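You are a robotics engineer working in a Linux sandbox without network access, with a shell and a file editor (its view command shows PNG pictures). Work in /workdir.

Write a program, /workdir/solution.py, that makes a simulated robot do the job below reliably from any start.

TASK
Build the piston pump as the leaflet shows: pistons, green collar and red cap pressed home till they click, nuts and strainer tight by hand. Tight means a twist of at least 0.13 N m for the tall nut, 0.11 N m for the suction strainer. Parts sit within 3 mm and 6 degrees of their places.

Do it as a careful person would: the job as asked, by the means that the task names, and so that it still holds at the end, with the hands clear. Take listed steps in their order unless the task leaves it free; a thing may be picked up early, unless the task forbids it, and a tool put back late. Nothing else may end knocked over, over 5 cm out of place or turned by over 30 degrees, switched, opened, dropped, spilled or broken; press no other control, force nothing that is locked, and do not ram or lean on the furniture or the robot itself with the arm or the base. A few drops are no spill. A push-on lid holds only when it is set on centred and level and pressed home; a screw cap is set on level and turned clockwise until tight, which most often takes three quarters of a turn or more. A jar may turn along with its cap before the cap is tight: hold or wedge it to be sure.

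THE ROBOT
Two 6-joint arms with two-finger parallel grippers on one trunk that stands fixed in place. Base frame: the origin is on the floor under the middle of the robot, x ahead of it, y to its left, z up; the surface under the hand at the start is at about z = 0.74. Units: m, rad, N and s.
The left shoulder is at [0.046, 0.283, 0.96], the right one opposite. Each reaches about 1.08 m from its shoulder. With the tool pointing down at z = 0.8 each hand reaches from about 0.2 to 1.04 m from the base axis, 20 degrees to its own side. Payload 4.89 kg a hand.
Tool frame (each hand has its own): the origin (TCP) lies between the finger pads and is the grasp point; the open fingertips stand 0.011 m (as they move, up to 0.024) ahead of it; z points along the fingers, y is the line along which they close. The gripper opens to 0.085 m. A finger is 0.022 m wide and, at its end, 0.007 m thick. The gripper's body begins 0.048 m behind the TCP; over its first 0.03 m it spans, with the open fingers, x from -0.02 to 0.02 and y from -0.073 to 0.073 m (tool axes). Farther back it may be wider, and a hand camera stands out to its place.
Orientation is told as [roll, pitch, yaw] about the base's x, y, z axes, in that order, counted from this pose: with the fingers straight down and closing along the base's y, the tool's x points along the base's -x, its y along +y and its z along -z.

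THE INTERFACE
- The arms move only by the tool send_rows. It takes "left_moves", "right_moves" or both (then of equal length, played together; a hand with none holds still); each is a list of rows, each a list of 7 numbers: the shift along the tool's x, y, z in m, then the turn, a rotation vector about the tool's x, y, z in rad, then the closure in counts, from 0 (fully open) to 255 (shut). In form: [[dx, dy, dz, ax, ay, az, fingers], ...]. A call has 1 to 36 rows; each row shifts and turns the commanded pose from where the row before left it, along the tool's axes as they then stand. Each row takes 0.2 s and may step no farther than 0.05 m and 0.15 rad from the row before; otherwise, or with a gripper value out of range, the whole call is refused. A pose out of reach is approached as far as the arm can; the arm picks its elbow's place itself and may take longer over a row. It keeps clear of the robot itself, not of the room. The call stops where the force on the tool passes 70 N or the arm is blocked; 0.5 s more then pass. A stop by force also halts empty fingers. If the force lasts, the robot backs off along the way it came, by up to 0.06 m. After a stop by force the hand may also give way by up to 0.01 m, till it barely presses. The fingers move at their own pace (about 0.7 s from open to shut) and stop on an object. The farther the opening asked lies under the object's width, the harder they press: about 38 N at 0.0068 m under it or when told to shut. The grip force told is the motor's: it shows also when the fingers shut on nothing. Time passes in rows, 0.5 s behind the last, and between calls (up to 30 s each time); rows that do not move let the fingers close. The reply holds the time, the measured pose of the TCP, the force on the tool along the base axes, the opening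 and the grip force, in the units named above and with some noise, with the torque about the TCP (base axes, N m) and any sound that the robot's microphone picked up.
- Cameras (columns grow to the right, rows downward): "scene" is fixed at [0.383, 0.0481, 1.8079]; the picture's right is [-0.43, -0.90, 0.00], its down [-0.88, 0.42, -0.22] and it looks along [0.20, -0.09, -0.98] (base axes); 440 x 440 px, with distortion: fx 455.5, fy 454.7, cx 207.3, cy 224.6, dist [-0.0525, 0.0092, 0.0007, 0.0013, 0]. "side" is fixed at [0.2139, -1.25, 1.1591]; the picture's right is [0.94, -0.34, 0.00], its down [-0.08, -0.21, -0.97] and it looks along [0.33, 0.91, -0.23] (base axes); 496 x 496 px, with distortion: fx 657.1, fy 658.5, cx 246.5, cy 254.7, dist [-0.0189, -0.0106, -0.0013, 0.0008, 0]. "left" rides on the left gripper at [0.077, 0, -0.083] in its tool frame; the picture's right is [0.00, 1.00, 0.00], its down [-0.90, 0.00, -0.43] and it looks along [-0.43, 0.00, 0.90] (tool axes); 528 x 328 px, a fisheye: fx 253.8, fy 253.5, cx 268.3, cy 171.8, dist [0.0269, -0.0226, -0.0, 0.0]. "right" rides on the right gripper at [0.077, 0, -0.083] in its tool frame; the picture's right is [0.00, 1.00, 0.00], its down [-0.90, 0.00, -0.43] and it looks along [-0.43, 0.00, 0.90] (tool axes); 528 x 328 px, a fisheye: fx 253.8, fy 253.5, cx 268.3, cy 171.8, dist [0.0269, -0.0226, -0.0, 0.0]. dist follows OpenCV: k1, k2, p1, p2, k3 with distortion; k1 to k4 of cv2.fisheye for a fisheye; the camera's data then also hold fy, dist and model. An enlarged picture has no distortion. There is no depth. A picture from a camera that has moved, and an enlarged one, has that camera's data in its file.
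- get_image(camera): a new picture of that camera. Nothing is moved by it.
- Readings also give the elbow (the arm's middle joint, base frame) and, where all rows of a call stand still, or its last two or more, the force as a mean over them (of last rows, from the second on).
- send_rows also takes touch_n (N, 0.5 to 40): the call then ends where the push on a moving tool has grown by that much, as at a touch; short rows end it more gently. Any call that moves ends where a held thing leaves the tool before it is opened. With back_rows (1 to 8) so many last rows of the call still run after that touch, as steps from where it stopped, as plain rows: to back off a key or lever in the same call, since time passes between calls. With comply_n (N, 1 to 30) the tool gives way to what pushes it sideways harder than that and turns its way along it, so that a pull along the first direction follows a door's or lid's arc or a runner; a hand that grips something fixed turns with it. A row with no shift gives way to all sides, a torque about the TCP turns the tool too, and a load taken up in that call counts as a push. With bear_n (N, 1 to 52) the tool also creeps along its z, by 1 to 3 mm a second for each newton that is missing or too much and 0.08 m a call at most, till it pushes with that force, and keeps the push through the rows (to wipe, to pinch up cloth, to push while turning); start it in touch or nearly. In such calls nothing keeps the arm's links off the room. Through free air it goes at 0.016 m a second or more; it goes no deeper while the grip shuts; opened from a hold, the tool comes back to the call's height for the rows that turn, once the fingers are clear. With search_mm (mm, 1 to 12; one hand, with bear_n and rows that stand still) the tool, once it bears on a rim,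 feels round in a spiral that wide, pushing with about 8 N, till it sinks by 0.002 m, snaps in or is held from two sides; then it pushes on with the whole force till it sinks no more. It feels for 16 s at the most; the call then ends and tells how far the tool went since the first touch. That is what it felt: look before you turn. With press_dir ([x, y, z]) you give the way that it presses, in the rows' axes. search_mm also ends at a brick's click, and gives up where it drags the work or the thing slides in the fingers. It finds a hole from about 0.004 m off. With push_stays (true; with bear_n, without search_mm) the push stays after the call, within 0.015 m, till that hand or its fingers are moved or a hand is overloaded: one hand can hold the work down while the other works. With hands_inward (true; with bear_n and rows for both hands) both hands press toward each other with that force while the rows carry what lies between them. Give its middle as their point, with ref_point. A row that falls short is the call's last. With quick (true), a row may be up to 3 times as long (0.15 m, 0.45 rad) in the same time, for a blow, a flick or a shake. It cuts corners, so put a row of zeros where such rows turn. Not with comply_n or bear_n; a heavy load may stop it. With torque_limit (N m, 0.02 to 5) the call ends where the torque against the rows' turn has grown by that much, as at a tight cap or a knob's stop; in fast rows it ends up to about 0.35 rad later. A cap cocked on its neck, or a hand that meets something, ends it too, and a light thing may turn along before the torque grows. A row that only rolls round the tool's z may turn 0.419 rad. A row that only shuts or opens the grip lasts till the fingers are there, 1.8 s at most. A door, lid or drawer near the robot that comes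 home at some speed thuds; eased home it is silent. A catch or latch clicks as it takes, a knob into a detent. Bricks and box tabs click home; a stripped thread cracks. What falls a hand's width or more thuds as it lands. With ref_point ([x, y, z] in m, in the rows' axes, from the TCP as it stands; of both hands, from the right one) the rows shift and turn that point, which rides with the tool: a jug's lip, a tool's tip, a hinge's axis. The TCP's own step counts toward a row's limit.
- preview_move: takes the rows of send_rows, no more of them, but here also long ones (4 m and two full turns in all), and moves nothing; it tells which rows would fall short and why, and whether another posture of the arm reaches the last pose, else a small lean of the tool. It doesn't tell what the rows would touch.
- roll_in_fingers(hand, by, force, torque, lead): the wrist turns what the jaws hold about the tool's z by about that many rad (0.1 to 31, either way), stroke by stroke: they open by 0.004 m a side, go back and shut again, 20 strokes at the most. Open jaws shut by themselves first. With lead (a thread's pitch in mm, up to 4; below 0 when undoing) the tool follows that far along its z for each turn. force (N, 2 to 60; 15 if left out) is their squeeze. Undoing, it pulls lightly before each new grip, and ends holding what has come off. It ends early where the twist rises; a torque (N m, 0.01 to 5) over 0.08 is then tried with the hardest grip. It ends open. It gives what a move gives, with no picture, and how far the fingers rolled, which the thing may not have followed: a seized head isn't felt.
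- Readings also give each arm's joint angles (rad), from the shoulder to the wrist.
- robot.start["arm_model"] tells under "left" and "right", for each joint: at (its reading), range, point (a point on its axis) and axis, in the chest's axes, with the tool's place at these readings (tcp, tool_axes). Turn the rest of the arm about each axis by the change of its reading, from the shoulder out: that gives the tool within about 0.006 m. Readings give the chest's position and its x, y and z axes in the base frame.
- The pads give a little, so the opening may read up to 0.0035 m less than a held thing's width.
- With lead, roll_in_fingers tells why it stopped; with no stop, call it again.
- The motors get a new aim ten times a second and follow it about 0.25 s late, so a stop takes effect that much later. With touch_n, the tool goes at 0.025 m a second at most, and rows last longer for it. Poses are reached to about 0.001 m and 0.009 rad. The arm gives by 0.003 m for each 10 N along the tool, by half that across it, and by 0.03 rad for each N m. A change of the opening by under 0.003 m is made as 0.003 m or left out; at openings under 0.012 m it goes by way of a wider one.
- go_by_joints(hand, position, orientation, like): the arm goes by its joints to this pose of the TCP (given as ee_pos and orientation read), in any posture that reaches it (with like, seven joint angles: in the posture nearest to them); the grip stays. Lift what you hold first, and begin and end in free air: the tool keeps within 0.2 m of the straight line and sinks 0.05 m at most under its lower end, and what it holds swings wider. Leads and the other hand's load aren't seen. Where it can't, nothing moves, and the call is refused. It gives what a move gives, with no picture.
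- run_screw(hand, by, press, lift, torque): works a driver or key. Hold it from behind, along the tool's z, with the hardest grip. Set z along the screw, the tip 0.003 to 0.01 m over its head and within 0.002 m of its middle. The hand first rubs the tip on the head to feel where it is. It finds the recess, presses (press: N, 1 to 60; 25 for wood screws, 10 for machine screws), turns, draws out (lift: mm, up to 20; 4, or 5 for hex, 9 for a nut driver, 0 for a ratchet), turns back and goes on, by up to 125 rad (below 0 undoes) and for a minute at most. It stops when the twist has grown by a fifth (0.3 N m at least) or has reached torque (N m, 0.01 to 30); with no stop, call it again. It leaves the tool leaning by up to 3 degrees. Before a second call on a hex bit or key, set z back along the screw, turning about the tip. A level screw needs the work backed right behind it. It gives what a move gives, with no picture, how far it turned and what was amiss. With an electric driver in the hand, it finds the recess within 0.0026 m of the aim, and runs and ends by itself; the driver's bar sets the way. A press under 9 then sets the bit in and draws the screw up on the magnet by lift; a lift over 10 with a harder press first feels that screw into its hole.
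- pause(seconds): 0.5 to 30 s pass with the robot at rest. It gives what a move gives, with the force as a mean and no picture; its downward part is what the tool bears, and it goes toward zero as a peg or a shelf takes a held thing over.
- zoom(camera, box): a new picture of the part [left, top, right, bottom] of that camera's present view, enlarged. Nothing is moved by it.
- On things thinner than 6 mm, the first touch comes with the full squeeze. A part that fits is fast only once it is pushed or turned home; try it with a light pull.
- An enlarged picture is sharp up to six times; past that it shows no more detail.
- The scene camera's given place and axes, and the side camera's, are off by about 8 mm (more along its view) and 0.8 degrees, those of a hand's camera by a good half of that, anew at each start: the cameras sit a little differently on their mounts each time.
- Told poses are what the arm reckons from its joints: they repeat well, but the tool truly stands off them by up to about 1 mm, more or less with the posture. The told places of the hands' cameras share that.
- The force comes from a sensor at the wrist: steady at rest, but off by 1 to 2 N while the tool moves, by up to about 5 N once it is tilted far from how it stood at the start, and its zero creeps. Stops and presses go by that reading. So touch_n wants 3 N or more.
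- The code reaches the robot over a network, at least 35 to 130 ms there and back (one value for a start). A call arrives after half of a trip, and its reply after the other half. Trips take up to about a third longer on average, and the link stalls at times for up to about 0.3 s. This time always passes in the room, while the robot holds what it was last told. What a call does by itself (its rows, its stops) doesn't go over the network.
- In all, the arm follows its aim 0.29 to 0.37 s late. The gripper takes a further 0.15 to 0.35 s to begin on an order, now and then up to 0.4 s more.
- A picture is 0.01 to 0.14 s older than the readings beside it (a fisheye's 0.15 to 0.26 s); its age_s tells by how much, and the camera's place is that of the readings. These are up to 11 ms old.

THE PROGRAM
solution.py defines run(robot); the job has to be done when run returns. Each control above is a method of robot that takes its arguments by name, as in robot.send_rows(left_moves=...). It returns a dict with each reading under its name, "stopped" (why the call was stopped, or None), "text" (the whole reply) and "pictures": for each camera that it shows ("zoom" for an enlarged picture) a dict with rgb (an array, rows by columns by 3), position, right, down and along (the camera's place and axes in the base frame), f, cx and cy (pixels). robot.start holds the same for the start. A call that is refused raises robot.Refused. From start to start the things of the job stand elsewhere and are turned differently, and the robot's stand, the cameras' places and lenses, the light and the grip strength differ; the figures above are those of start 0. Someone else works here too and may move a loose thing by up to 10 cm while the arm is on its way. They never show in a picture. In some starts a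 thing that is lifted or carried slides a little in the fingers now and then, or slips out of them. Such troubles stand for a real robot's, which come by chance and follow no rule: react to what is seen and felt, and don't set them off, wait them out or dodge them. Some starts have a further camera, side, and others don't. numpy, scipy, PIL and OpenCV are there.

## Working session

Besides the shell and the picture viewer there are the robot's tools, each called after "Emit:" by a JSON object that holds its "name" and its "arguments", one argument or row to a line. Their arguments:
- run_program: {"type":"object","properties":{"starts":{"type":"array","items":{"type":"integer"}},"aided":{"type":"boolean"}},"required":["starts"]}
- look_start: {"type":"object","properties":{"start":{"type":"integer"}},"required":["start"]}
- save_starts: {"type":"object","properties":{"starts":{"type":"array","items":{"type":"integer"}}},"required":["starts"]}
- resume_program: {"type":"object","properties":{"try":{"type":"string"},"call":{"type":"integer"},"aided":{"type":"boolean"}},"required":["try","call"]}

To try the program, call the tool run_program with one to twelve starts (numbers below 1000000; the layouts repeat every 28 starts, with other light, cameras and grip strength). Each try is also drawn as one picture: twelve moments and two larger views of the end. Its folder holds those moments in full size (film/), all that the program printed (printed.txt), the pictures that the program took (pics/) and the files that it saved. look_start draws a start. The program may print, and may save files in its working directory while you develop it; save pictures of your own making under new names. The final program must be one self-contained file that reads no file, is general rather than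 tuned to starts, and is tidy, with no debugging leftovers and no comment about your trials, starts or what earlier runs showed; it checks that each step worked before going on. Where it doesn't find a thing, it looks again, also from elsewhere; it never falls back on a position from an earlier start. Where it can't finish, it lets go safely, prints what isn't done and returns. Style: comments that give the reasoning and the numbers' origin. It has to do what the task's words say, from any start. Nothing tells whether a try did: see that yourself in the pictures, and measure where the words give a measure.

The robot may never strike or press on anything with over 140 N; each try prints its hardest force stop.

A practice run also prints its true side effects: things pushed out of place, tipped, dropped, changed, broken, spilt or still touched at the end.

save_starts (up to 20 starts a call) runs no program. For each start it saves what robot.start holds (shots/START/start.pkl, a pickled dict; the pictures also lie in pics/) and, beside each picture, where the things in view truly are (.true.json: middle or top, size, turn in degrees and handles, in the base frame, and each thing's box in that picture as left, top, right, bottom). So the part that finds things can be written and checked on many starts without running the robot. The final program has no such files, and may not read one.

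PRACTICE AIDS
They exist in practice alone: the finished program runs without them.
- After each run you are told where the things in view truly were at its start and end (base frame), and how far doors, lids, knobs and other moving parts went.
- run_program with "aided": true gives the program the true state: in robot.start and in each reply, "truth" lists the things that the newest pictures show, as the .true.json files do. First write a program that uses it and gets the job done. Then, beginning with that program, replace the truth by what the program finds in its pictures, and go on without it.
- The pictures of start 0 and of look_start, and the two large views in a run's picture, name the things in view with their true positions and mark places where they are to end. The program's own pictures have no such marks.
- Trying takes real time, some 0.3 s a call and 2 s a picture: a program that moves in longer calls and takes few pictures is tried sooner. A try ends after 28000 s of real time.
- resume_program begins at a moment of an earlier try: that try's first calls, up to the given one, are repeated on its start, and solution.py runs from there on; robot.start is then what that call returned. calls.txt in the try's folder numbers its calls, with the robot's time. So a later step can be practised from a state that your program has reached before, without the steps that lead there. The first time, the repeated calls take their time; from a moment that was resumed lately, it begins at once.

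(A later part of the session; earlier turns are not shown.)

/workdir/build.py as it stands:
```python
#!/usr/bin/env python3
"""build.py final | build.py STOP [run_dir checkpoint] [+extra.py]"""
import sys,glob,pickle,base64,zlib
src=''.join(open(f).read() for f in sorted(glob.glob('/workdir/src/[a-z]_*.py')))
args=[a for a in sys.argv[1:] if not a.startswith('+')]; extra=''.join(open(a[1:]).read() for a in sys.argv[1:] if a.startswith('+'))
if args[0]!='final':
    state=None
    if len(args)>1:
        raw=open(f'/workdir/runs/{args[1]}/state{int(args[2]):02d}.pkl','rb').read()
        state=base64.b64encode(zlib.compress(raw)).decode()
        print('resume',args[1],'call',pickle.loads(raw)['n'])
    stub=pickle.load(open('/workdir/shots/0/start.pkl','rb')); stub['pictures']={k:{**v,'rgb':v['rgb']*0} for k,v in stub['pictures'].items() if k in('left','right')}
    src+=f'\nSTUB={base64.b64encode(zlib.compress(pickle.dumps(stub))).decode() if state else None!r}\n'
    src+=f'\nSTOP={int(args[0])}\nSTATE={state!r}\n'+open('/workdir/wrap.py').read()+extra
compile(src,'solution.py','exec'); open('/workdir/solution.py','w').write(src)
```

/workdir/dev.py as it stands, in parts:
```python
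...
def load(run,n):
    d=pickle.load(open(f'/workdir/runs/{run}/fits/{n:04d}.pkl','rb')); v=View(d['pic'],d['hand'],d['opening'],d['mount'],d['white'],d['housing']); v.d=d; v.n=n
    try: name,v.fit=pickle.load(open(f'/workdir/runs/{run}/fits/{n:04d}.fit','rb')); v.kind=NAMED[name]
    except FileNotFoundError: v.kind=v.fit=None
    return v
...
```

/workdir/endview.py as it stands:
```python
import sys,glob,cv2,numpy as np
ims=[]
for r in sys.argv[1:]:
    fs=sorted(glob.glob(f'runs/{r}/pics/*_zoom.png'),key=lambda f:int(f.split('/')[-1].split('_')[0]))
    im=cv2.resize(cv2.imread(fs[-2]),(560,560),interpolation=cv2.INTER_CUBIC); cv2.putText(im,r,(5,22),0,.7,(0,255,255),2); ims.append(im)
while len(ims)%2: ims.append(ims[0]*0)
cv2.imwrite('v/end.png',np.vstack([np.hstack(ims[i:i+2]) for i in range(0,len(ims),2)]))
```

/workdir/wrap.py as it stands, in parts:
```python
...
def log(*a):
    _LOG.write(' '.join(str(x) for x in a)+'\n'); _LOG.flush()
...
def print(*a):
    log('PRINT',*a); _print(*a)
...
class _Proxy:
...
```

View /workdir/v/end.png

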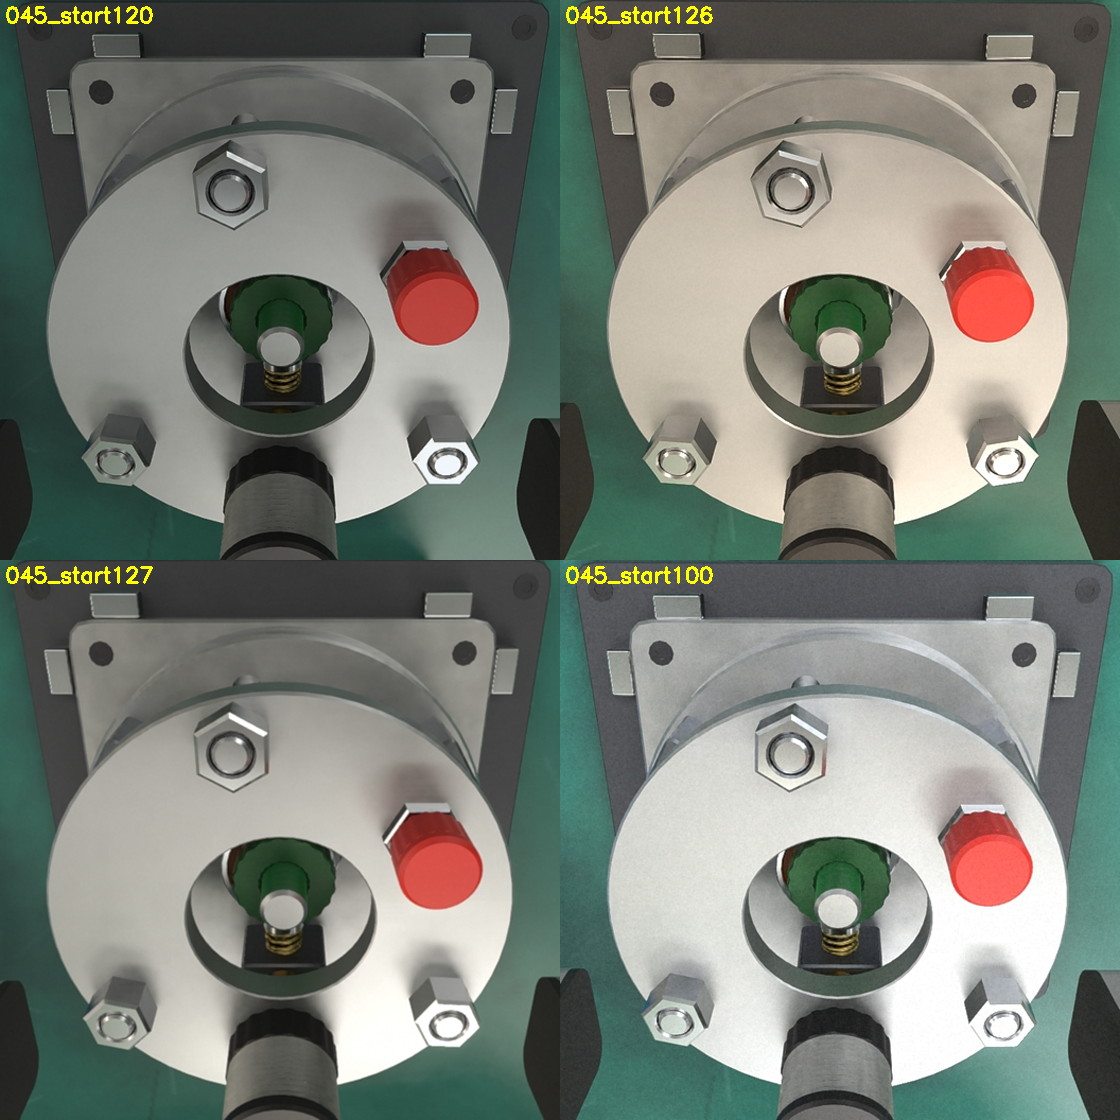

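Emit:
{"name": "run_program", "arguments": {
  "starts": [101,104,110,200,301,402]
}}

```text
start 101: the program ran to its end; ended at 1319 s after 750 calls; force stops 0; side effects: none; picture: runs/046_start101/film.png
truly, at the start (base frame, m): main bearing middle [0.523, 0.181, 0.746], turned 76.0 degrees; camshaft middle [0.373, -0.227, 0.772], turned 120.0 degrees; cam bearing middle [0.597, 0.222, 0.747], turned -102.0 degrees; pump element middle [0.367, -0.063, 0.753], turned 150.0 degrees; transfer tube middle [0.426, -0.352, 0.755], turned 81.0 degrees; pump element middle [0.564, -0.037, 0.753], turned -148.0 degrees; transfer tube middle [0.413, -0.054, 0.755], turned 170.0 degrees; pump element middle [0.559, 0.117, 0.753], turned -172.0 degrees; transfer tube middle [0.52, -0.542, 0.755], turned -96.0 degrees; collector ring middle [0.631, -0.546, 0.755], turned -178.0 degrees; sprung piston middle [0.635, 0.116, 0.758], turned -90.0 degrees; tall nut middle [0.572, -0.374, 0.762], turned -116.0 degrees; sprung piston middle [0.635, 0.07, 0.758], turned -90.0 degrees; tall nut middle [0.524, -0.372, 0.762], turned -113.0 degrees; sprung piston middle [0.635, 0.024, 0.758], turned -90.0 degrees; tall nut middle [0.503, -0.428, 0.77], turned -90.0 degrees
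truly, at the end (base frame, m): main bearing middle [0.535, -0.166, 0.773], turned 30.0 degrees; camshaft middle [0.536, -0.168, 0.789], turned -78.0 degrees; cam bearing middle [0.536, -0.168, 0.788], turned -131.0 degrees; pump element middle [0.51, -0.21, 0.787], turned 61.0 degrees; transfer tube middle [0.58, -0.166, 0.808], turned 81.0 degrees; pump element middle [0.586, -0.166, 0.787], turned -172.0 degrees; transfer tube middle [0.514, -0.128, 0.808], turned 140.0 degrees; pump element middle [0.51, -0.121, 0.787], turned -57.0 degrees; transfer tube middle [0.513, -0.204, 0.808], turned -65.0 degrees; collector ring middle [0.535, -0.166, 0.829], turned -90.0 degrees; sprung piston middle [0.517, -0.197, 0.788], turned 150.0 degrees; tall nut middle [0.563, -0.118, 0.833], turned 25.0 degrees; sprung piston middle [0.518, -0.134, 0.788], turned 30.0 degrees; tall nut middle [0.481, -0.177, 0.833], turned -4.0 degrees; sprung piston middle [0.571, -0.166, 0.788], turned -90.0 degrees; tall nut middle [0.563, -0.213, 0.833], turned 73.0 degrees
The pump is built.

start 104: the program ran to its end; ended at 1380 s after 788 calls; force stops 0; side effects: none; picture: runs/046_start104/film.png
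truly, at the start (base frame, m): main bearing middle [0.517, -0.148, 0.746], turned -123.0 degrees; camshaft middle [0.752, 0.129, 0.772], turned -27.0 degrees; cam bearing middle [0.537, -0.033, 0.747], turned 70.0 degrees; pump element middle [0.554, 0.065, 0.753], turned -167.0 degrees; transfer tube middle [0.753, -0.356, 0.755], turned -74.0 degrees; pump element middle [0.59, 0.202, 0.753], turned 176.0 degrees; transfer tube middle [0.571, -0.122, 0.755], turned -5.0 degrees; pump element middle [0.619, 0.259, 0.753], turned -165.0 degrees; transfer tube middle [0.583, -0.169, 0.755], turned -31.0 degrees; collector ring middle [0.738, -0.463, 0.755], turned 77.0 degrees; sprung piston middle [0.785, 0.266, 0.758], turned -90.0 degrees; tall nut middle [0.653, -0.182, 0.77], turned -90.0 degrees; sprung piston middle [0.785, 0.22, 0.758], turned -90.0 degrees; tall nut middle [0.728, -0.234, 0.762], turned -79.0 degrees; sprung piston middle [0.785, 0.174, 0.758], turned -90.0 degrees; tall nut middle [0.671, -0.22, 0.762], turned -104.0 degrees
truly, at the end (base frame, m): main bearing middle [0.685, -0.015, 0.773], turned -135.0 degrees; camshaft middle [0.685, -0.017, 0.789], turned -74.0 degrees; cam bearing middle [0.685, -0.017, 0.788], turned 115.0 degrees; pump element middle [0.736, -0.015, 0.787], turned -174.0 degrees; transfer tube middle [0.663, -0.054, 0.808], turned -74.0 degrees; pump element middle [0.659, 0.029, 0.787], turned -62.0 degrees; transfer tube middle [0.663, 0.023, 0.808], turned 39.0 degrees; pump element middle [0.659, -0.06, 0.787], turned 62.0 degrees; transfer tube middle [0.729, -0.016, 0.808], turned -2.0 degrees; collector ring middle [0.685, -0.016, 0.829], turned -90.0 degrees; sprung piston middle [0.721, -0.015,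 0.788], turned -90.0 degrees; tall nut middle [0.631, -0.027, 0.833], turned 67.0 degrees; sprung piston middle [0.667, 0.016, 0.788], turned 30.0 degrees; tall nut middle [0.712, 0.032, 0.833], turned 94.0 degrees; sprung piston middle [0.667, -0.046, 0.788], turned 150.0 degrees; tall nut middle [0.712, -0.063, 0.833], turned 20.0 degrees
Attempt 1: the main bearing is no longer where it was.
Attempt 1: the pump element is not in the fingers as it should be.
The pump is built.

start 110: the program ran to its end; ended at 1428 s after 794 calls; force stops 0; side effects: none; picture: runs/046_start110/film.png
truly, at the start (base frame, m): main bearing middle [0.512, -0.191, 0.746], turned -88.0 degrees; camshaft middle [0.578, -0.465, 0.772], turned -175.0 degrees; cam bearing middle [0.478, -0.089, 0.747], turned -107.0 degrees; pump element middle [0.692, -0.005, 0.753], turned -164.0 degrees; transfer tube middle [0.432, -0.347, 0.755], turned -126.0 degrees; pump element middle [0.57, 0.016, 0.753], turned 178.0 degrees; transfer tube middle [0.521, -0.262, 0.755], turned 154.0 degrees; pump element middle [0.598, 0.174, 0.753], turned -151.0 degrees; transfer tube middle [0.631, -0.532, 0.755], turned 158.0 degrees; collector ring middle [0.742, -0.589, 0.755], turned -166.0 degrees; sprung piston middle [0.735, 0.166, 0.758], turned -90.0 degrees; tall nut middle [0.603, -0.282, 0.77], turned -90.0 degrees; sprung piston middle [0.735, 0.12, 0.758], turned -90.0 degrees; tall nut middle [0.67, -0.36, 0.762], turned -117.0 degrees; sprung piston middle [0.735, 0.074, 0.758], turned -90.0 degrees; tall nut middle [0.624, -0.362, 0.762], turned -101.0 degrees
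truly, at the end (base frame, m): main bearing middle [0.635, -0.115, 0.773], turned -130.0 degrees; camshaft middle [0.634, -0.117, 0.789], turned -90.0 degrees; cam bearing middle [0.634, -0.117, 0.788], turned -121.0 degrees; pump element middle [0.609, -0.159, 0.787], turned 52.0 degrees; transfer tube middle [0.613, -0.077, 0.808], turned -125.0 degrees; pump element middle [0.609, -0.07, 0.787], turned -59.0 degrees; transfer tube middle [0.679, -0.115, 0.808], turned -161.0 degrees; pump element middle [0.686, -0.115, 0.787], turned -172.0 degrees; transfer tube middle [0.613, -0.153, 0.808], turned 170.0 degrees; collector ring middle [0.635, -0.115, 0.829], turned -90.0 degrees; sprung piston middle [0.617, -0.146, 0.788], turned 150.0 degrees; tall nut middle [0.581, -0.126, 0.833], turned 123.0 degrees; sprung piston middle [0.617, -0.083, 0.788], turned 30.0 degrees; tall nut middle [0.662, -0.067, 0.833], turned 28.0 degrees; sprung piston middle [0.671, -0.115, 0.788], turned -90.0 degrees; tall nut middle [0.662, -0.162, 0.833], turned 16.0 degrees
Attempt 1: the main bearing is no longer where it was.
Attempt 1: the tall nut is not in the fingers as it should be.
Attempt 1: the tall nut is not in the fingers as it should be.
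The pump is built.

start 200: the program ran to its end; ended at 1452 s after 816 calls; force stops 0; side effects: none; picture: runs/046_start200/film.png
truly, at the start (base frame, m): main bearing middle [0.492, 0.131, 0.746], turned 145.0 degrees; camshaft middle [0.375, 0.01, 0.772], turned -11.0 degrees; cam bearing middle [0.46, -0.006, 0.747], turned 2.0 degrees; pump element middle [0.661, 0.08, 0.753], turned -165.0 degrees; transfer tube middle [0.492, -0.323, 0.755], turned -1.0 degrees; pump element middle [0.559, 0.123, 0.753], turned 169.0 degrees; transfer tube middle [0.488, -0.208, 0.755], turned 89.0 degrees; pump element middle [0.505, 0.215, 0.753], turned -147.0 degrees; transfer tube middle [0.722, -0.178, 0.755], turned 100.0 degrees; collector ring middle [0.621, -0.515, 0.755], turned -126.0 degrees; sprung piston middle [0.685, 0.216, 0.758], turned -90.0 degrees; tall nut middle [0.614, -0.273, 0.762], turned -93.0 degrees; sprung piston middle [0.685, 0.17, 0.758], turned -90.0 degrees; tall nut middle [0.605, -0.314, 0.762], turned -73.0 degrees; sprung piston middle [0.685, 0.124, 0.758], turned -90.0 degrees; tall nut middle [0.538, -0.327, 0.766], turned -89.0 degrees
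truly, at the end (base frame, m): main bearing middle [0.585, -0.065, 0.773], turned 116.0 degrees; camshaft middle [0.585, -0.067, 0.789], turned -88.0 degrees; cam bearing middle [0.585, -0.067, 0.788], turned -17.0 degrees; pump element middle [0.559, -0.109, 0.787], turned 63.0 degrees; transfer tube middle [0.563, -0.027, 0.808], turned 0.0 degrees; pump element middle [0.559, -0.021, 0.787], turned -53.0 degrees; transfer tube middle [0.629, -0.065, 0.808], turned 134.0 degrees; pump element middle [0.636, -0.065, 0.787], turned -175.0 degrees; transfer tube middle [0.563, -0.103, 0.808], turned 100.0 degrees; collector ring middle [0.585, -0.065, 0.829], turned -90.0 degrees; sprung piston middle [0.567, -0.096, 0.788], turned 150.0 degrees; tall nut middle [0.612, -0.112, 0.833], turned 74.0 degrees; sprung piston middle [0.567, -0.034, 0.788], turned 30.0 degrees; tall nut middle [0.612, -0.017, 0.833], turned 36.0 degrees; sprung piston middle [0.621, -0.065, 0.788], turned -90.0 degrees; tall nut middle [0.531, -0.076, 0.833], turned 67.0 degrees
Attempt 1: the pump element is not in the fingers as it should be.
Attempt 1: the cam bearing is not in the fingers as it should be.
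The pump is built.

start 301: the program ran to its end; ended at 1376 s after 796 calls; force stops 0; side effects: none; picture: runs/046_start301/film.png
truly, at the start (base frame, m): main bearing middle [0.672, 0.297, 0.746], turned 11.0 degrees; camshaft middle [0.788, -0.1, 0.772], turned 81.0 degrees; cam bearing middle [0.506, -0.013, 0.747], turned -164.0 degrees; pump element middle [0.734, 0.133, 0.753], turned 167.0 degrees; transfer tube middle [0.937, -0.217, 0.755], turned 42.0 degrees; pump element middle [0.551, 0.085, 0.753], turned -147.0 degrees; transfer tube middle [0.501, -0.205, 0.755], turned 109.0 degrees; pump element middle [0.561, 0.234, 0.753], turned -159.0 degrees; transfer tube middle [0.531, -0.068, 0.755], turned -54.0 degrees; collector ring middle [0.574, -0.446, 0.755], turned -87.0 degrees; sprung piston middle [0.785, 0.266, 0.758], turned -90.0 degrees; tall nut middle [0.733, -0.193, 0.762], turned -107.0 degrees; sprung piston middle [0.785, 0.22, 0.758], turned -90.0 degrees; tall nut middle [0.727, -0.241, 0.762], turned -105.0 degrees; sprung piston middle [0.785, 0.174, 0.758], turned -90.0 degrees; tall nut middle [0.679, -0.223, 0.762], turned -98.0 degrees
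truly, at the end (base frame, m): main bearing middle [0.685, -0.015, 0.773], turned 11.0 degrees; camshaft middle [0.685, -0.017, 0.789], turned -92.0 degrees; cam bearing middle [0.685, -0.018, 0.788], turned 165.0 degrees; pump element middle [0.736, -0.015, 0.787], turned -176.0 degrees; transfer tube middle [0.663, -0.054, 0.808], turned 27.0 degrees; pump element middle [0.659, 0.029, 0.787], turned -56.0 degrees; transfer tube middle [0.663, 0.023, 0.808], turned 153.0 degrees; pump element middle [0.659, -0.059, 0.787], turned 67.0 degrees; transfer tube middle [0.729, -0.015, 0.808], turned -24.0 degrees; collector ring middle [0.685, -0.016, 0.829], turned -90.0 degrees; sprung piston middle [0.721, -0.015, 0.788], turned -90.0 degrees; tall nut middle [0.712, -0.063, 0.833], turned 18.0 degrees; sprung piston middle [0.667, 0.016, 0.788], turned 30.0 degrees; tall nut middle [0.712, 0.033, 0.833], turned 32.0 degrees; sprung piston middle [0.667, -0.046, 0.788], turned 150.0 degrees; tall nut middle [0.631, -0.026, 0.833], turned 9.0 degrees
Attempt 1: the main bearing is no longer where it was.
The pump is built.

start 402: the program ran to its end; ended at 1352 s after 775 calls; force stops 0; side effects: none; picture: runs/046_start402/film.png
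truly, at the start (base frame, m): main bearing middle [0.47, -0.24, 0.746], turned -1.0 degrees; camshaft middle [0.701, -0.318, 0.772], turned 70.0 degrees; cam bearing middle [0.421, -0.144, 0.747], turned -141.0 degrees; pump element middle [0.51, -0.102, 0.753], turned 149.0 degrees; transfer tube middle [0.715, -0.254, 0.755], turned 113.0 degrees; pump element middle [0.577, -0.08, 0.753], turned -151.0 degrees; transfer tube middle [0.628, -0.052, 0.755], turned 67.0 degrees; pump element middle [0.636, 0.027, 0.753], turned 172.0 degrees; transfer tube middle [0.622, -0.349, 0.755], turned 177.0 degrees; collector ring middle [0.609, -0.662, 0.755], turned -28.0 degrees; sprung piston middle [0.685, 0.066, 0.758], turned -90.0 degrees; tall nut middle [0.643, -0.422, 0.762], turned -104.0 degrees; sprung piston middle [0.685, 0.02, 0.758], turned -90.0 degrees; tall nut middle [0.57, -0.441, 0.762], turned -102.0 degrees; sprung piston middle [0.685, -0.026, 0.758], turned -90.0 degrees; tall nut middle [0.552, -0.478, 0.77], turned -93.0 degrees
truly, at the end (base frame, m): main bearing middle [0.585, -0.215, 0.773], turned -2.0 degrees; camshaft middle [0.585, -0.217, 0.789], turned -86.0 degrees; cam bearing middle [0.585, -0.217, 0.788], turned -154.0 degrees; pump element middle [0.559, -0.259, 0.787], turned 51.0 degrees; transfer tube middle [0.629, -0.215, 0.808], turned 114.0 degrees; pump element middle [0.636, -0.215, 0.787], turned -174.0 degrees; transfer tube middle [0.563, -0.177, 0.808], turned 52.0 degrees; pump element middle [0.559, -0.171, 0.787], turned -54.0 degrees; transfer tube middle [0.563, -0.253, 0.808], turned -94.0 degrees; collector ring middle [0.585, -0.215, 0.829], turned -90.0 degrees; sprung piston middle [0.567, -0.246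, 0.788], turned 151.0 degrees; tall nut middle [0.612, -0.167, 0.833], turned 21.0 degrees; sprung piston middle [0.567, -0.184, 0.788], turned 31.0 degrees; tall nut middle [0.531, -0.227, 0.833], turned 53.0 degrees; sprung piston middle [0.621, -0.215, 0.788], turned -90.0 degrees; tall nut middle [0.613, -0.263, 0.833], turned 62.0 degrees
The pump is built.
```

```bash
cd /workdir && python3 endview.py 046_start101 046_start104 046_start110 046_start200 046_start301 046_start402
```

```text
(no output)
```

View /workdir/v/end.png

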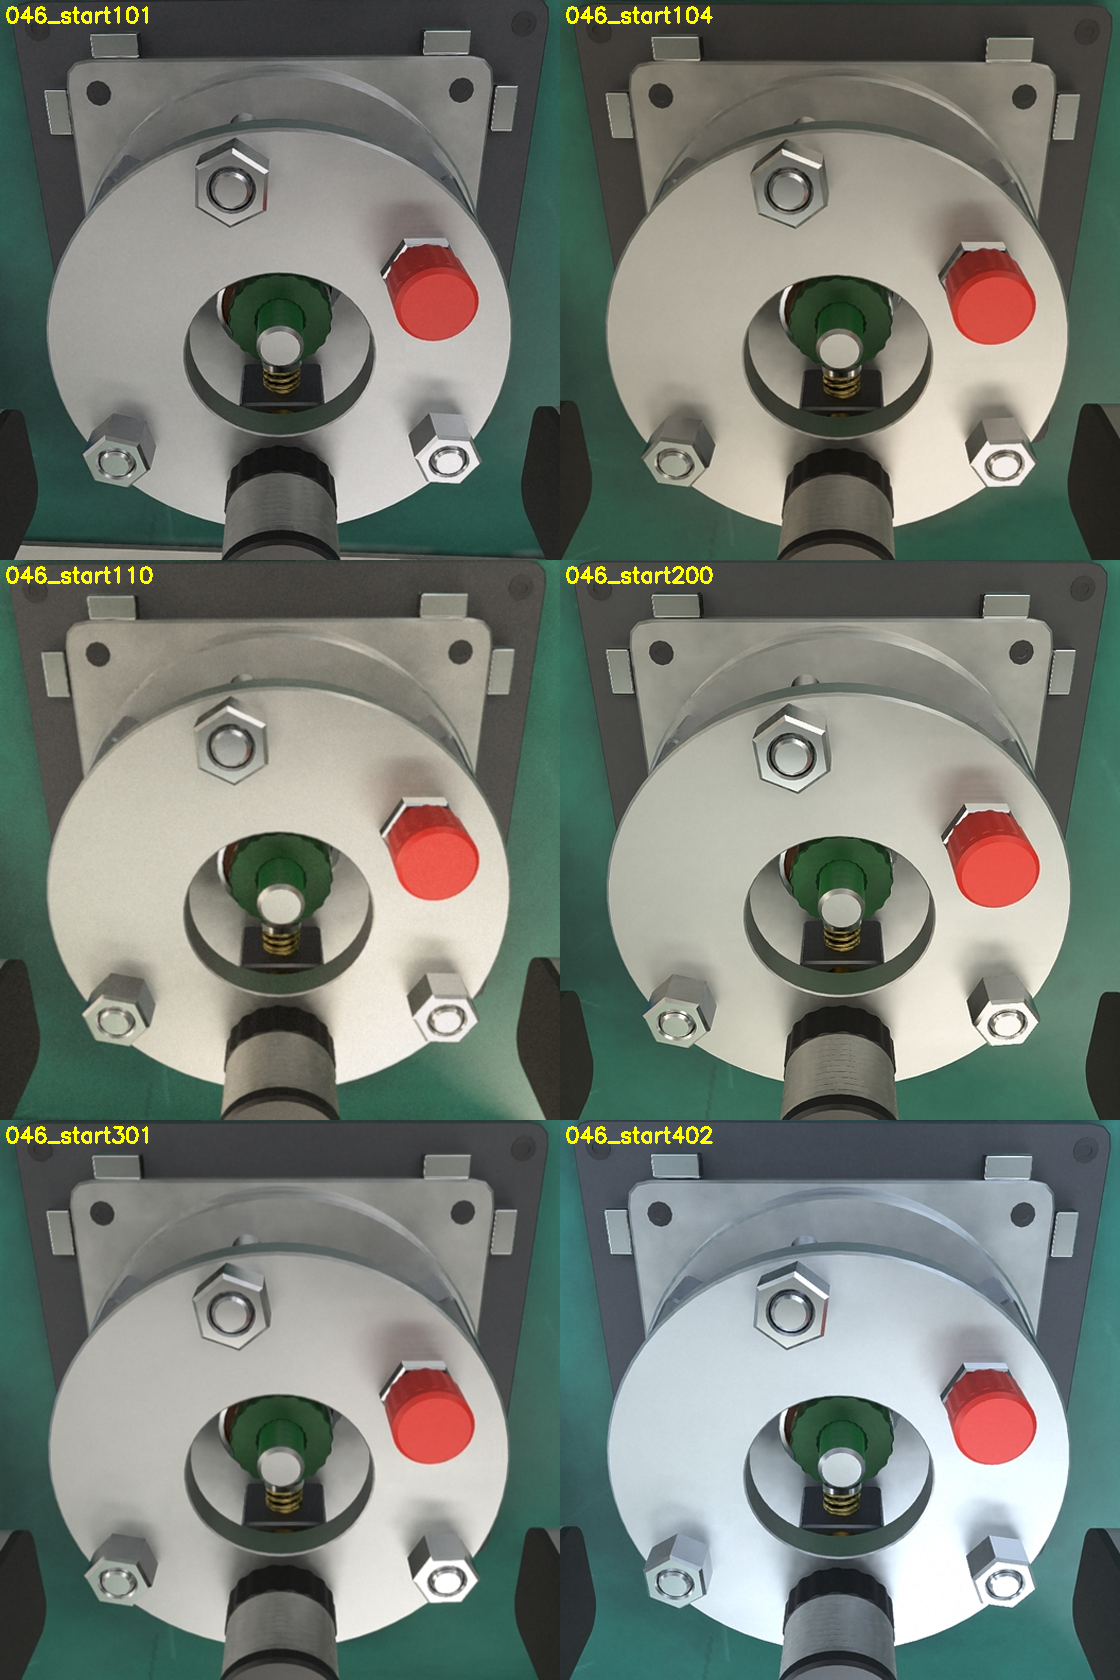

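```bash
cd /workdir && sed -n 60,140p wrap.py; python3 -c "
import json;d=json.load(open('shots/0/pics/000_scene.true.json'));print(str(d)[:900])" 2>&1 | tail -3; ls shots/0 shots/0/pics; cat tr.py
```

```text
    if t:
        for v in views: _draw(v,t,others)
    return t
_arr=arrivals
def arrivals(view,before,kind,known):
    r=_arr(view,before,kind,known); log(f'   arrivals@{view.n} vs {before.n}',[np.round(p) for p in r]); return r
_STEPS=leaflet(); leaflet=lambda:_STEPS
class _P(pickle.Pickler):
    def persistent_id(s,o):
        if isinstance(o,Kind): return ('kind',o.name)
        if isinstance(o,Step): return ('step',_STEPS.index(o))
        if isinstance(o,Hand): return ('hand',_JOB[0].hands.index(o))
        if isinstance(o,View): return ('view',dict(rgb=o.rgb.astype(np.uint8),f=o.f,cx=o.centre[0],cy=o.centre[1],position=origin(o.told)/1e3,right=o.told[:3,0],down=o.told[:3,1],along=o.told[:3,2]),o.hand_pose,85.,inverse(o.told)@o.camera,o.white,o.housing,o.n)
        if isinstance(o,(Thing,Grip,Thread)): return (type(o).__name__,o.__dict__)
class _U(pickle.Unpickler):
    def persistent_load(s,p):
        if p[0]=='kind': return NAMED[p[1]]
        if p[0]=='step': return _STEPS[p[1]]
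        if p[0]=='view': v=View(*p[1:7]); v.n=p[7]; return v
        if p[0]=='hand': return _JOB[0].hands[p[1]]
        o=object.__new__(globals()[p[0]]); o.__dict__.update(p[1]); return o
def _save(j):
    st=dict(hands=[{k:v for k,v in h.__dict__.items() if k!='robot'} for h in j.hands],fitted=len(j.fitted),
            rest={k:v for k,v in j.__dict__.items() if k not in('hands','fitted','mishaps')})
    b=io.BytesIO(); _P(b).dump(st)
    pickle.dump(dict(n=_N[0],blob=b.getvalue()),open(f'state{len(j.fitted):02d}.pkl','wb')); log(f'==== checkpoint {len(j.fitted)} call {_N[0]} real {time.time()-_T0:.0f}s')
class _Stop(BaseException): pass
class _Fitted(list):
    def append(s,x):
        list.append(s,x); _save(_JOB[0])
        if len(s)>=STOP: raise _Stop()
_JOB=[None]; _init=Job.__init__; _cal=Job.calibrate; _stock=Job.take_stock
def _i(j,robot):
    _init(j,robot); robot.job=j; _JOB[0]=j; j.fitted=_Fitted()
    if STATE:
        st=pickle.loads(zlib.decompress(base64.b64decode(STATE))); _N[0]=st["n"]; st=_U(io.BytesIO(st['blob'])).load(); log('==== checkpoint',st['fitted'],'resumed')
        j.fitted=_Fitted(leaflet()[:st['fitted']]); j.__dict__.update(st['rest'])
        if isinstance(j.slots,list): j.slots={int(round(s[1,3])) for s in j.slots}
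        for h,d in zip(j.hands,st["hands"]): h.__dict__.update(d)
def _c(j):
    if not STATE:
        _cal(j)
        for h in j.hands: log('cal',h.side,six(h.mount_error),six(h.housing),h.white)
def _s(j):
    if not STATE:
        _stock(j); log('stock',[(t.kind.name,round(t.quality,2),np.round(t.middle-origin(j.housing)),round(tilt_of(t.frame)/DEG)) for t in j.loose],'leaflet',None if j.leaflet is None else six(inverse(j.housing)@j.leaflet)); _save(j)
        if STOP==0: raise _Stop()
Job.__init__=_i; Job.calibrate=_c; Job.take_stock=_s
_run=run
def run(robot):
    try: _run(_Proxy(robot))
    except _Stop: pass
    except Exception: log(traceback.format_exc()); _print(traceback.format_exc()[-500:])
    _print('fitted',len(_JOB[0].fitted),'calls',_N[0],'real',round(time.time()-_T0))
_over=Bench.oversee
def _o(j,hand):
    h0=hand.housing; v=_over(j,hand); log('   housing moved',six(inverse(h0)@hand.housing)[[0,1,3]] if hand.housing is not h0 else 'NOT FOUND'); return v
Bench.oversee=_o

def _trace(cls,name,show=lambda r,*a:r):
    f=getattr(cls,name)
    def g(j,*a,**k):
        r=f(j,*a,**k); log(f'   <{name}>',show(r,*a)); return r
    setattr(cls,name,g)
_trace(Job,'tamp',lambda r,h,s,*a:(s.kind.name,round(r,1),h.sounds)); _trace(Job,'insert',lambda r,h,s:(s.kind.name,round(r,1)))
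_trace(Job,'tighten',lambda r,s:(round(r,2),round(_JOB[0].screwed[s].turned,2))); _trace(Job,'start_thread'); _trace(Job,'on_its_guide')
_trace(Job,'measure',lambda r,h:six(inverse(h.load.frame))); _trace(Job,'grasp',lambda r,h,t,g:(t.kind.name,six(inverse(h.load.frame))))
_trace(Job,'plan',lambda r,t,s:(t.kind.name,r[0] and r[0].side,r[1] and six(t.frame@r[1].frame)[3:],None if r[2] is None else six(inverse(_JOB[0].housing)@r[2])))
_trace(Job,'survey',lambda r,sp,k,*a:(np.round(sp),[(t.kind.name,round(t.quality,2),np.round(t.middle-origin(_JOB[0].housing)),round(tilt_of(t.frame)/DEG)) for t in _JOB[0].loose if t.kind in k] if len(k)<5 else ''))

_slid=slid
def slid(view,kind,held):
    r=_slid(view,kind,held); H=view.hand_pose
    k=scan(view,kind.shape,[H@held],grid(1.2,.6)@H[:3,:3].T,.7)
    log(f'   held@{view.n} {kind.name} kept {k[0][0] if k else -1:.2f}','' if r is None else f'SLID {six(r)} from {six(held)} score {agreement(view,kind.shape,H@r)[0]:.2f}')
    im=view.rgb.astype(np.uint8)[...,::-1].copy()
    for f,c in ((H@held,(0,0,255)),)+(((H@r,(0,255,0)),) if r is not None else ()):
        for u in view.project(apply(f,kind.shape.seen(f,view)[0])): cv2.circle(im,(int(u[0]*16),int(u[1]*16)),14,c,-1,cv2.LINE_AA,4)
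    cv2.imwrite(f'fits/{view.n:04d}.jpg',im)
    return r
import warnings; warnings.filterwarnings('ignore',message='Gimbal')
{'time_s': 0.0, 'things': [{'name': 'main bearing', 'centre': [0.609, 0.325, 0.746], 'size': [0.042, 0.042, 0.012], 'yaw': -16.0, 'tilt': 0, 'foot_top_z': [0.74, 0.752]}, {'name': 'camshaft', 'centre': [0.755, -0.184, 0.772], 'size': [0.031, 0.031, 0.064], 'yaw': -125.0, 'tilt': 0, 'foot_top_z': [0.74, 0.804], 'box': [224, 142, 237, 158]}, {'name': 'cam bearing', 'centre': [0.463, 0.159, 0.747], 'size': [0.038, 0.038, 0.014], 'yaw': 38.0, 'tilt': 0, 'foot_top_z': [0.74, 0.754], 'box': [144, 315, 161, 331]}, {'name': 'pump element', 'centre': [0.506, 0.086, 0.753], 'size': [0.026, 0.03, 0.032], 'yaw': 172.0, 'tilt': 90, 'foot_top_z': [0.74, 0.766], 'box': [165, 283, 182, 300]}, {'name': 'transfer tube', 'centre': [0.571, -0.22, 0.755], 'size': [0.015, 0.015, 0.03], 'yaw': -106.0, 'tilt': 0, 'foot_top_z': [0.74, 0.77], 'box': [274, 207, 281, 215]}, {'name': 'pump element', 'centre': [0.664
shots/0:
pics
start.pkl

shots/0/pics:
000_left.json
000_left.png
000_left.true.json
000_right.json
000_right.png
000_right.true.json
000_scene.json
000_scene.png
000_scene.true.json
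000_side.json
000_side.png
000_side.true.json
import json,glob,numpy as np
def truth(i):
    th={}
    for f in glob.glob(f'/workdir/shots/{i}/pics/*.true.json'):
        for t in json.load(open(f))['things']: th[(t['name'],tuple(t['centre']))]=t
    T={}
    for t in th.values(): T.setdefault(t['name'],[]).append(t)
    return T
```

```bash
cd /workdir && cat > x_cam.py <<'E'

_ga=_Proxy.__getattr__; _LAST=[None]
def _ga2(s,name):
    call=_ga(s,name)
    def c(**k):
        r=call(**k)
        for t in r.get('truth') or []:
            if t['name']=='camshaft':
                now=(t['yaw'],t['tilt'],t['centre'])
                if now!=_LAST[0]: log('   TRUE camshaft',now); _LAST[0]=now
        return r
    return c
_Proxy.__getattr__=_ga2
E
./build.py 11 +x_cam.py
```

```text
(no output)
```

Emit:
{"name": "run_program", "arguments": {
  "starts": [101,104],
  "aided": true
}}

```text
start 101: the program ran to its end; ended at 614 s after 385 calls; force stops 0; side effects: none; picture: runs/047_start101/film.png
truly, at the start (base frame, m): main bearing middle [0.523, 0.181, 0.746], turned 76.0 degrees; camshaft middle [0.373, -0.227, 0.772], turned 120.0 degrees; cam bearing middle [0.597, 0.222, 0.747], turned -102.0 degrees; pump element middle [0.367, -0.063, 0.753], turned 150.0 degrees; transfer tube middle [0.426, -0.352, 0.755], turned 81.0 degrees; pump element middle [0.564, -0.037, 0.753], turned -148.0 degrees; transfer tube middle [0.413, -0.054, 0.755], turned 170.0 degrees; pump element middle [0.559, 0.117, 0.753], turned -172.0 degrees; transfer tube middle [0.52, -0.542, 0.755], turned -96.0 degrees; collector ring middle [0.631, -0.546, 0.755], turned -178.0 degrees; sprung piston middle [0.635, 0.116, 0.758], turned -90.0 degrees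; tall nut middle [0.572, -0.374, 0.762], turned -116.0 degrees; sprung piston middle [0.635, 0.07, 0.758], turned -90.0 degrees; tall nut middle [0.524, -0.372, 0.762], turned -113.0 degrees; sprung piston middle [0.635, 0.024, 0.758], turned -90.0 degrees; tall nut middle [0.503, -0.428, 0.77], turned -90.0 degrees
truly, at the end (base frame, m): main bearing middle [0.535, -0.166, 0.773], turned 31.0 degrees; camshaft middle [0.535, -0.168, 0.789], turned -93.0 degrees; cam bearing middle [0.534, -0.168, 0.788], turned -131.0 degrees; pump element middle [0.509, -0.21, 0.787], turned 48.0 degrees; transfer tube middle [0.579, -0.166, 0.808], turned 81.0 degrees; pump element middle [0.586, -0.166, 0.787], turned 177.0 degrees; transfer tube middle [0.413, -0.054, 0.755], turned 170.0 degrees; pump element middle [0.509, -0.121, 0.787], turned -44.0 degrees; transfer tube middle [0.52, -0.542, 0.755], turned -96.0 degrees; collector ring middle [0.631, -0.546, 0.755], turned -178.0 degrees; sprung piston middle [0.517, -0.197, 0.788], turned 150.0 degrees; tall nut middle [0.572, -0.374, 0.762], turned -116.0 degrees; sprung piston middle [0.517, -0.134, 0.788], turned 30.0 degrees; tall nut middle [0.524, -0.372, 0.762], turned -113.0 degrees; sprung piston middle [0.571, -0.166, 0.788], turned -89.0 degrees; tall nut middle [0.503, -0.428, 0.77], turned -90.0 degrees
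Attempt 1: the pump element is no longer where it was.
fitted 11 calls 385 real 671

start 104: the program ran to its end; ended at 615 s after 385 calls; force stops 0; side effects: none; picture: runs/047_start104/film.png
truly, at the start (base frame, m): main bearing middle [0.517, -0.148, 0.746], turned -123.0 degrees; camshaft middle [0.752, 0.129, 0.772], turned -27.0 degrees; cam bearing middle [0.537, -0.033, 0.747], turned 70.0 degrees; pump element middle [0.554, 0.065, 0.753], turned -167.0 degrees; transfer tube middle [0.753, -0.356, 0.755], turned -74.0 degrees; pump element middle [0.59, 0.202, 0.753], turned 176.0 degrees; transfer tube middle [0.571, -0.122, 0.755], turned -5.0 degrees; pump element middle [0.619, 0.259, 0.753], turned -165.0 degrees; transfer tube middle [0.583, -0.169, 0.755], turned -31.0 degrees; collector ring middle [0.738, -0.463, 0.755], turned 77.0 degrees; sprung piston middle [0.785, 0.266, 0.758], turned -90.0 degrees; tall nut middle [0.653, -0.182, 0.77], turned -90.0 degrees; sprung piston middle [0.785, 0.22, 0.758], turned -90.0 degrees; tall nut middle [0.728, -0.234, 0.762], turned -79.0 degrees; sprung piston middle [0.785, 0.174, 0.758], turned -90.0 degrees; tall nut middle [0.671, -0.22, 0.762], turned -104.0 degrees
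truly, at the end (base frame, m): main bearing middle [0.684, -0.016, 0.773], turned -138.0 degrees; camshaft middle [0.684, -0.018, 0.789], turned -88.0 degrees; cam bearing middle [0.685, -0.017, 0.788], turned 100.0 degrees; pump element middle [0.659, 0.029, 0.787], turned -41.0 degrees; transfer tube middle [0.753, -0.356, 0.755], turned -74.0 degrees; pump element middle [0.659, -0.06, 0.787], turned 53.0 degrees; transfer tube middle [0.571, -0.122, 0.755], turned -5.0 degrees; pump element middle [0.736, -0.015, 0.787], turned 167.0 degrees; transfer tube middle [0.729, -0.015, 0.808], turned -2.0 degrees; collector ring middle [0.738, -0.463, 0.755], turned 77.0 degrees; sprung piston middle [0.721, -0.015, 0.788], turned -90.0 degrees; tall nut middle [0.653, -0.182, 0.77], turned -90.0 degrees; sprung piston middle [0.667, 0.016, 0.788], turned 30.0 degrees; tall nut middle [0.728, -0.234, 0.762], turned -79.0 degrees; sprung piston middle [0.666, -0.047, 0.788], turned 150.0 degrees; tall nut middle [0.671, -0.22, 0.762], turned -104.0 degrees
Attempt 1: the pump element is no longer where it was.
fitted 11 calls 385 real 665
```

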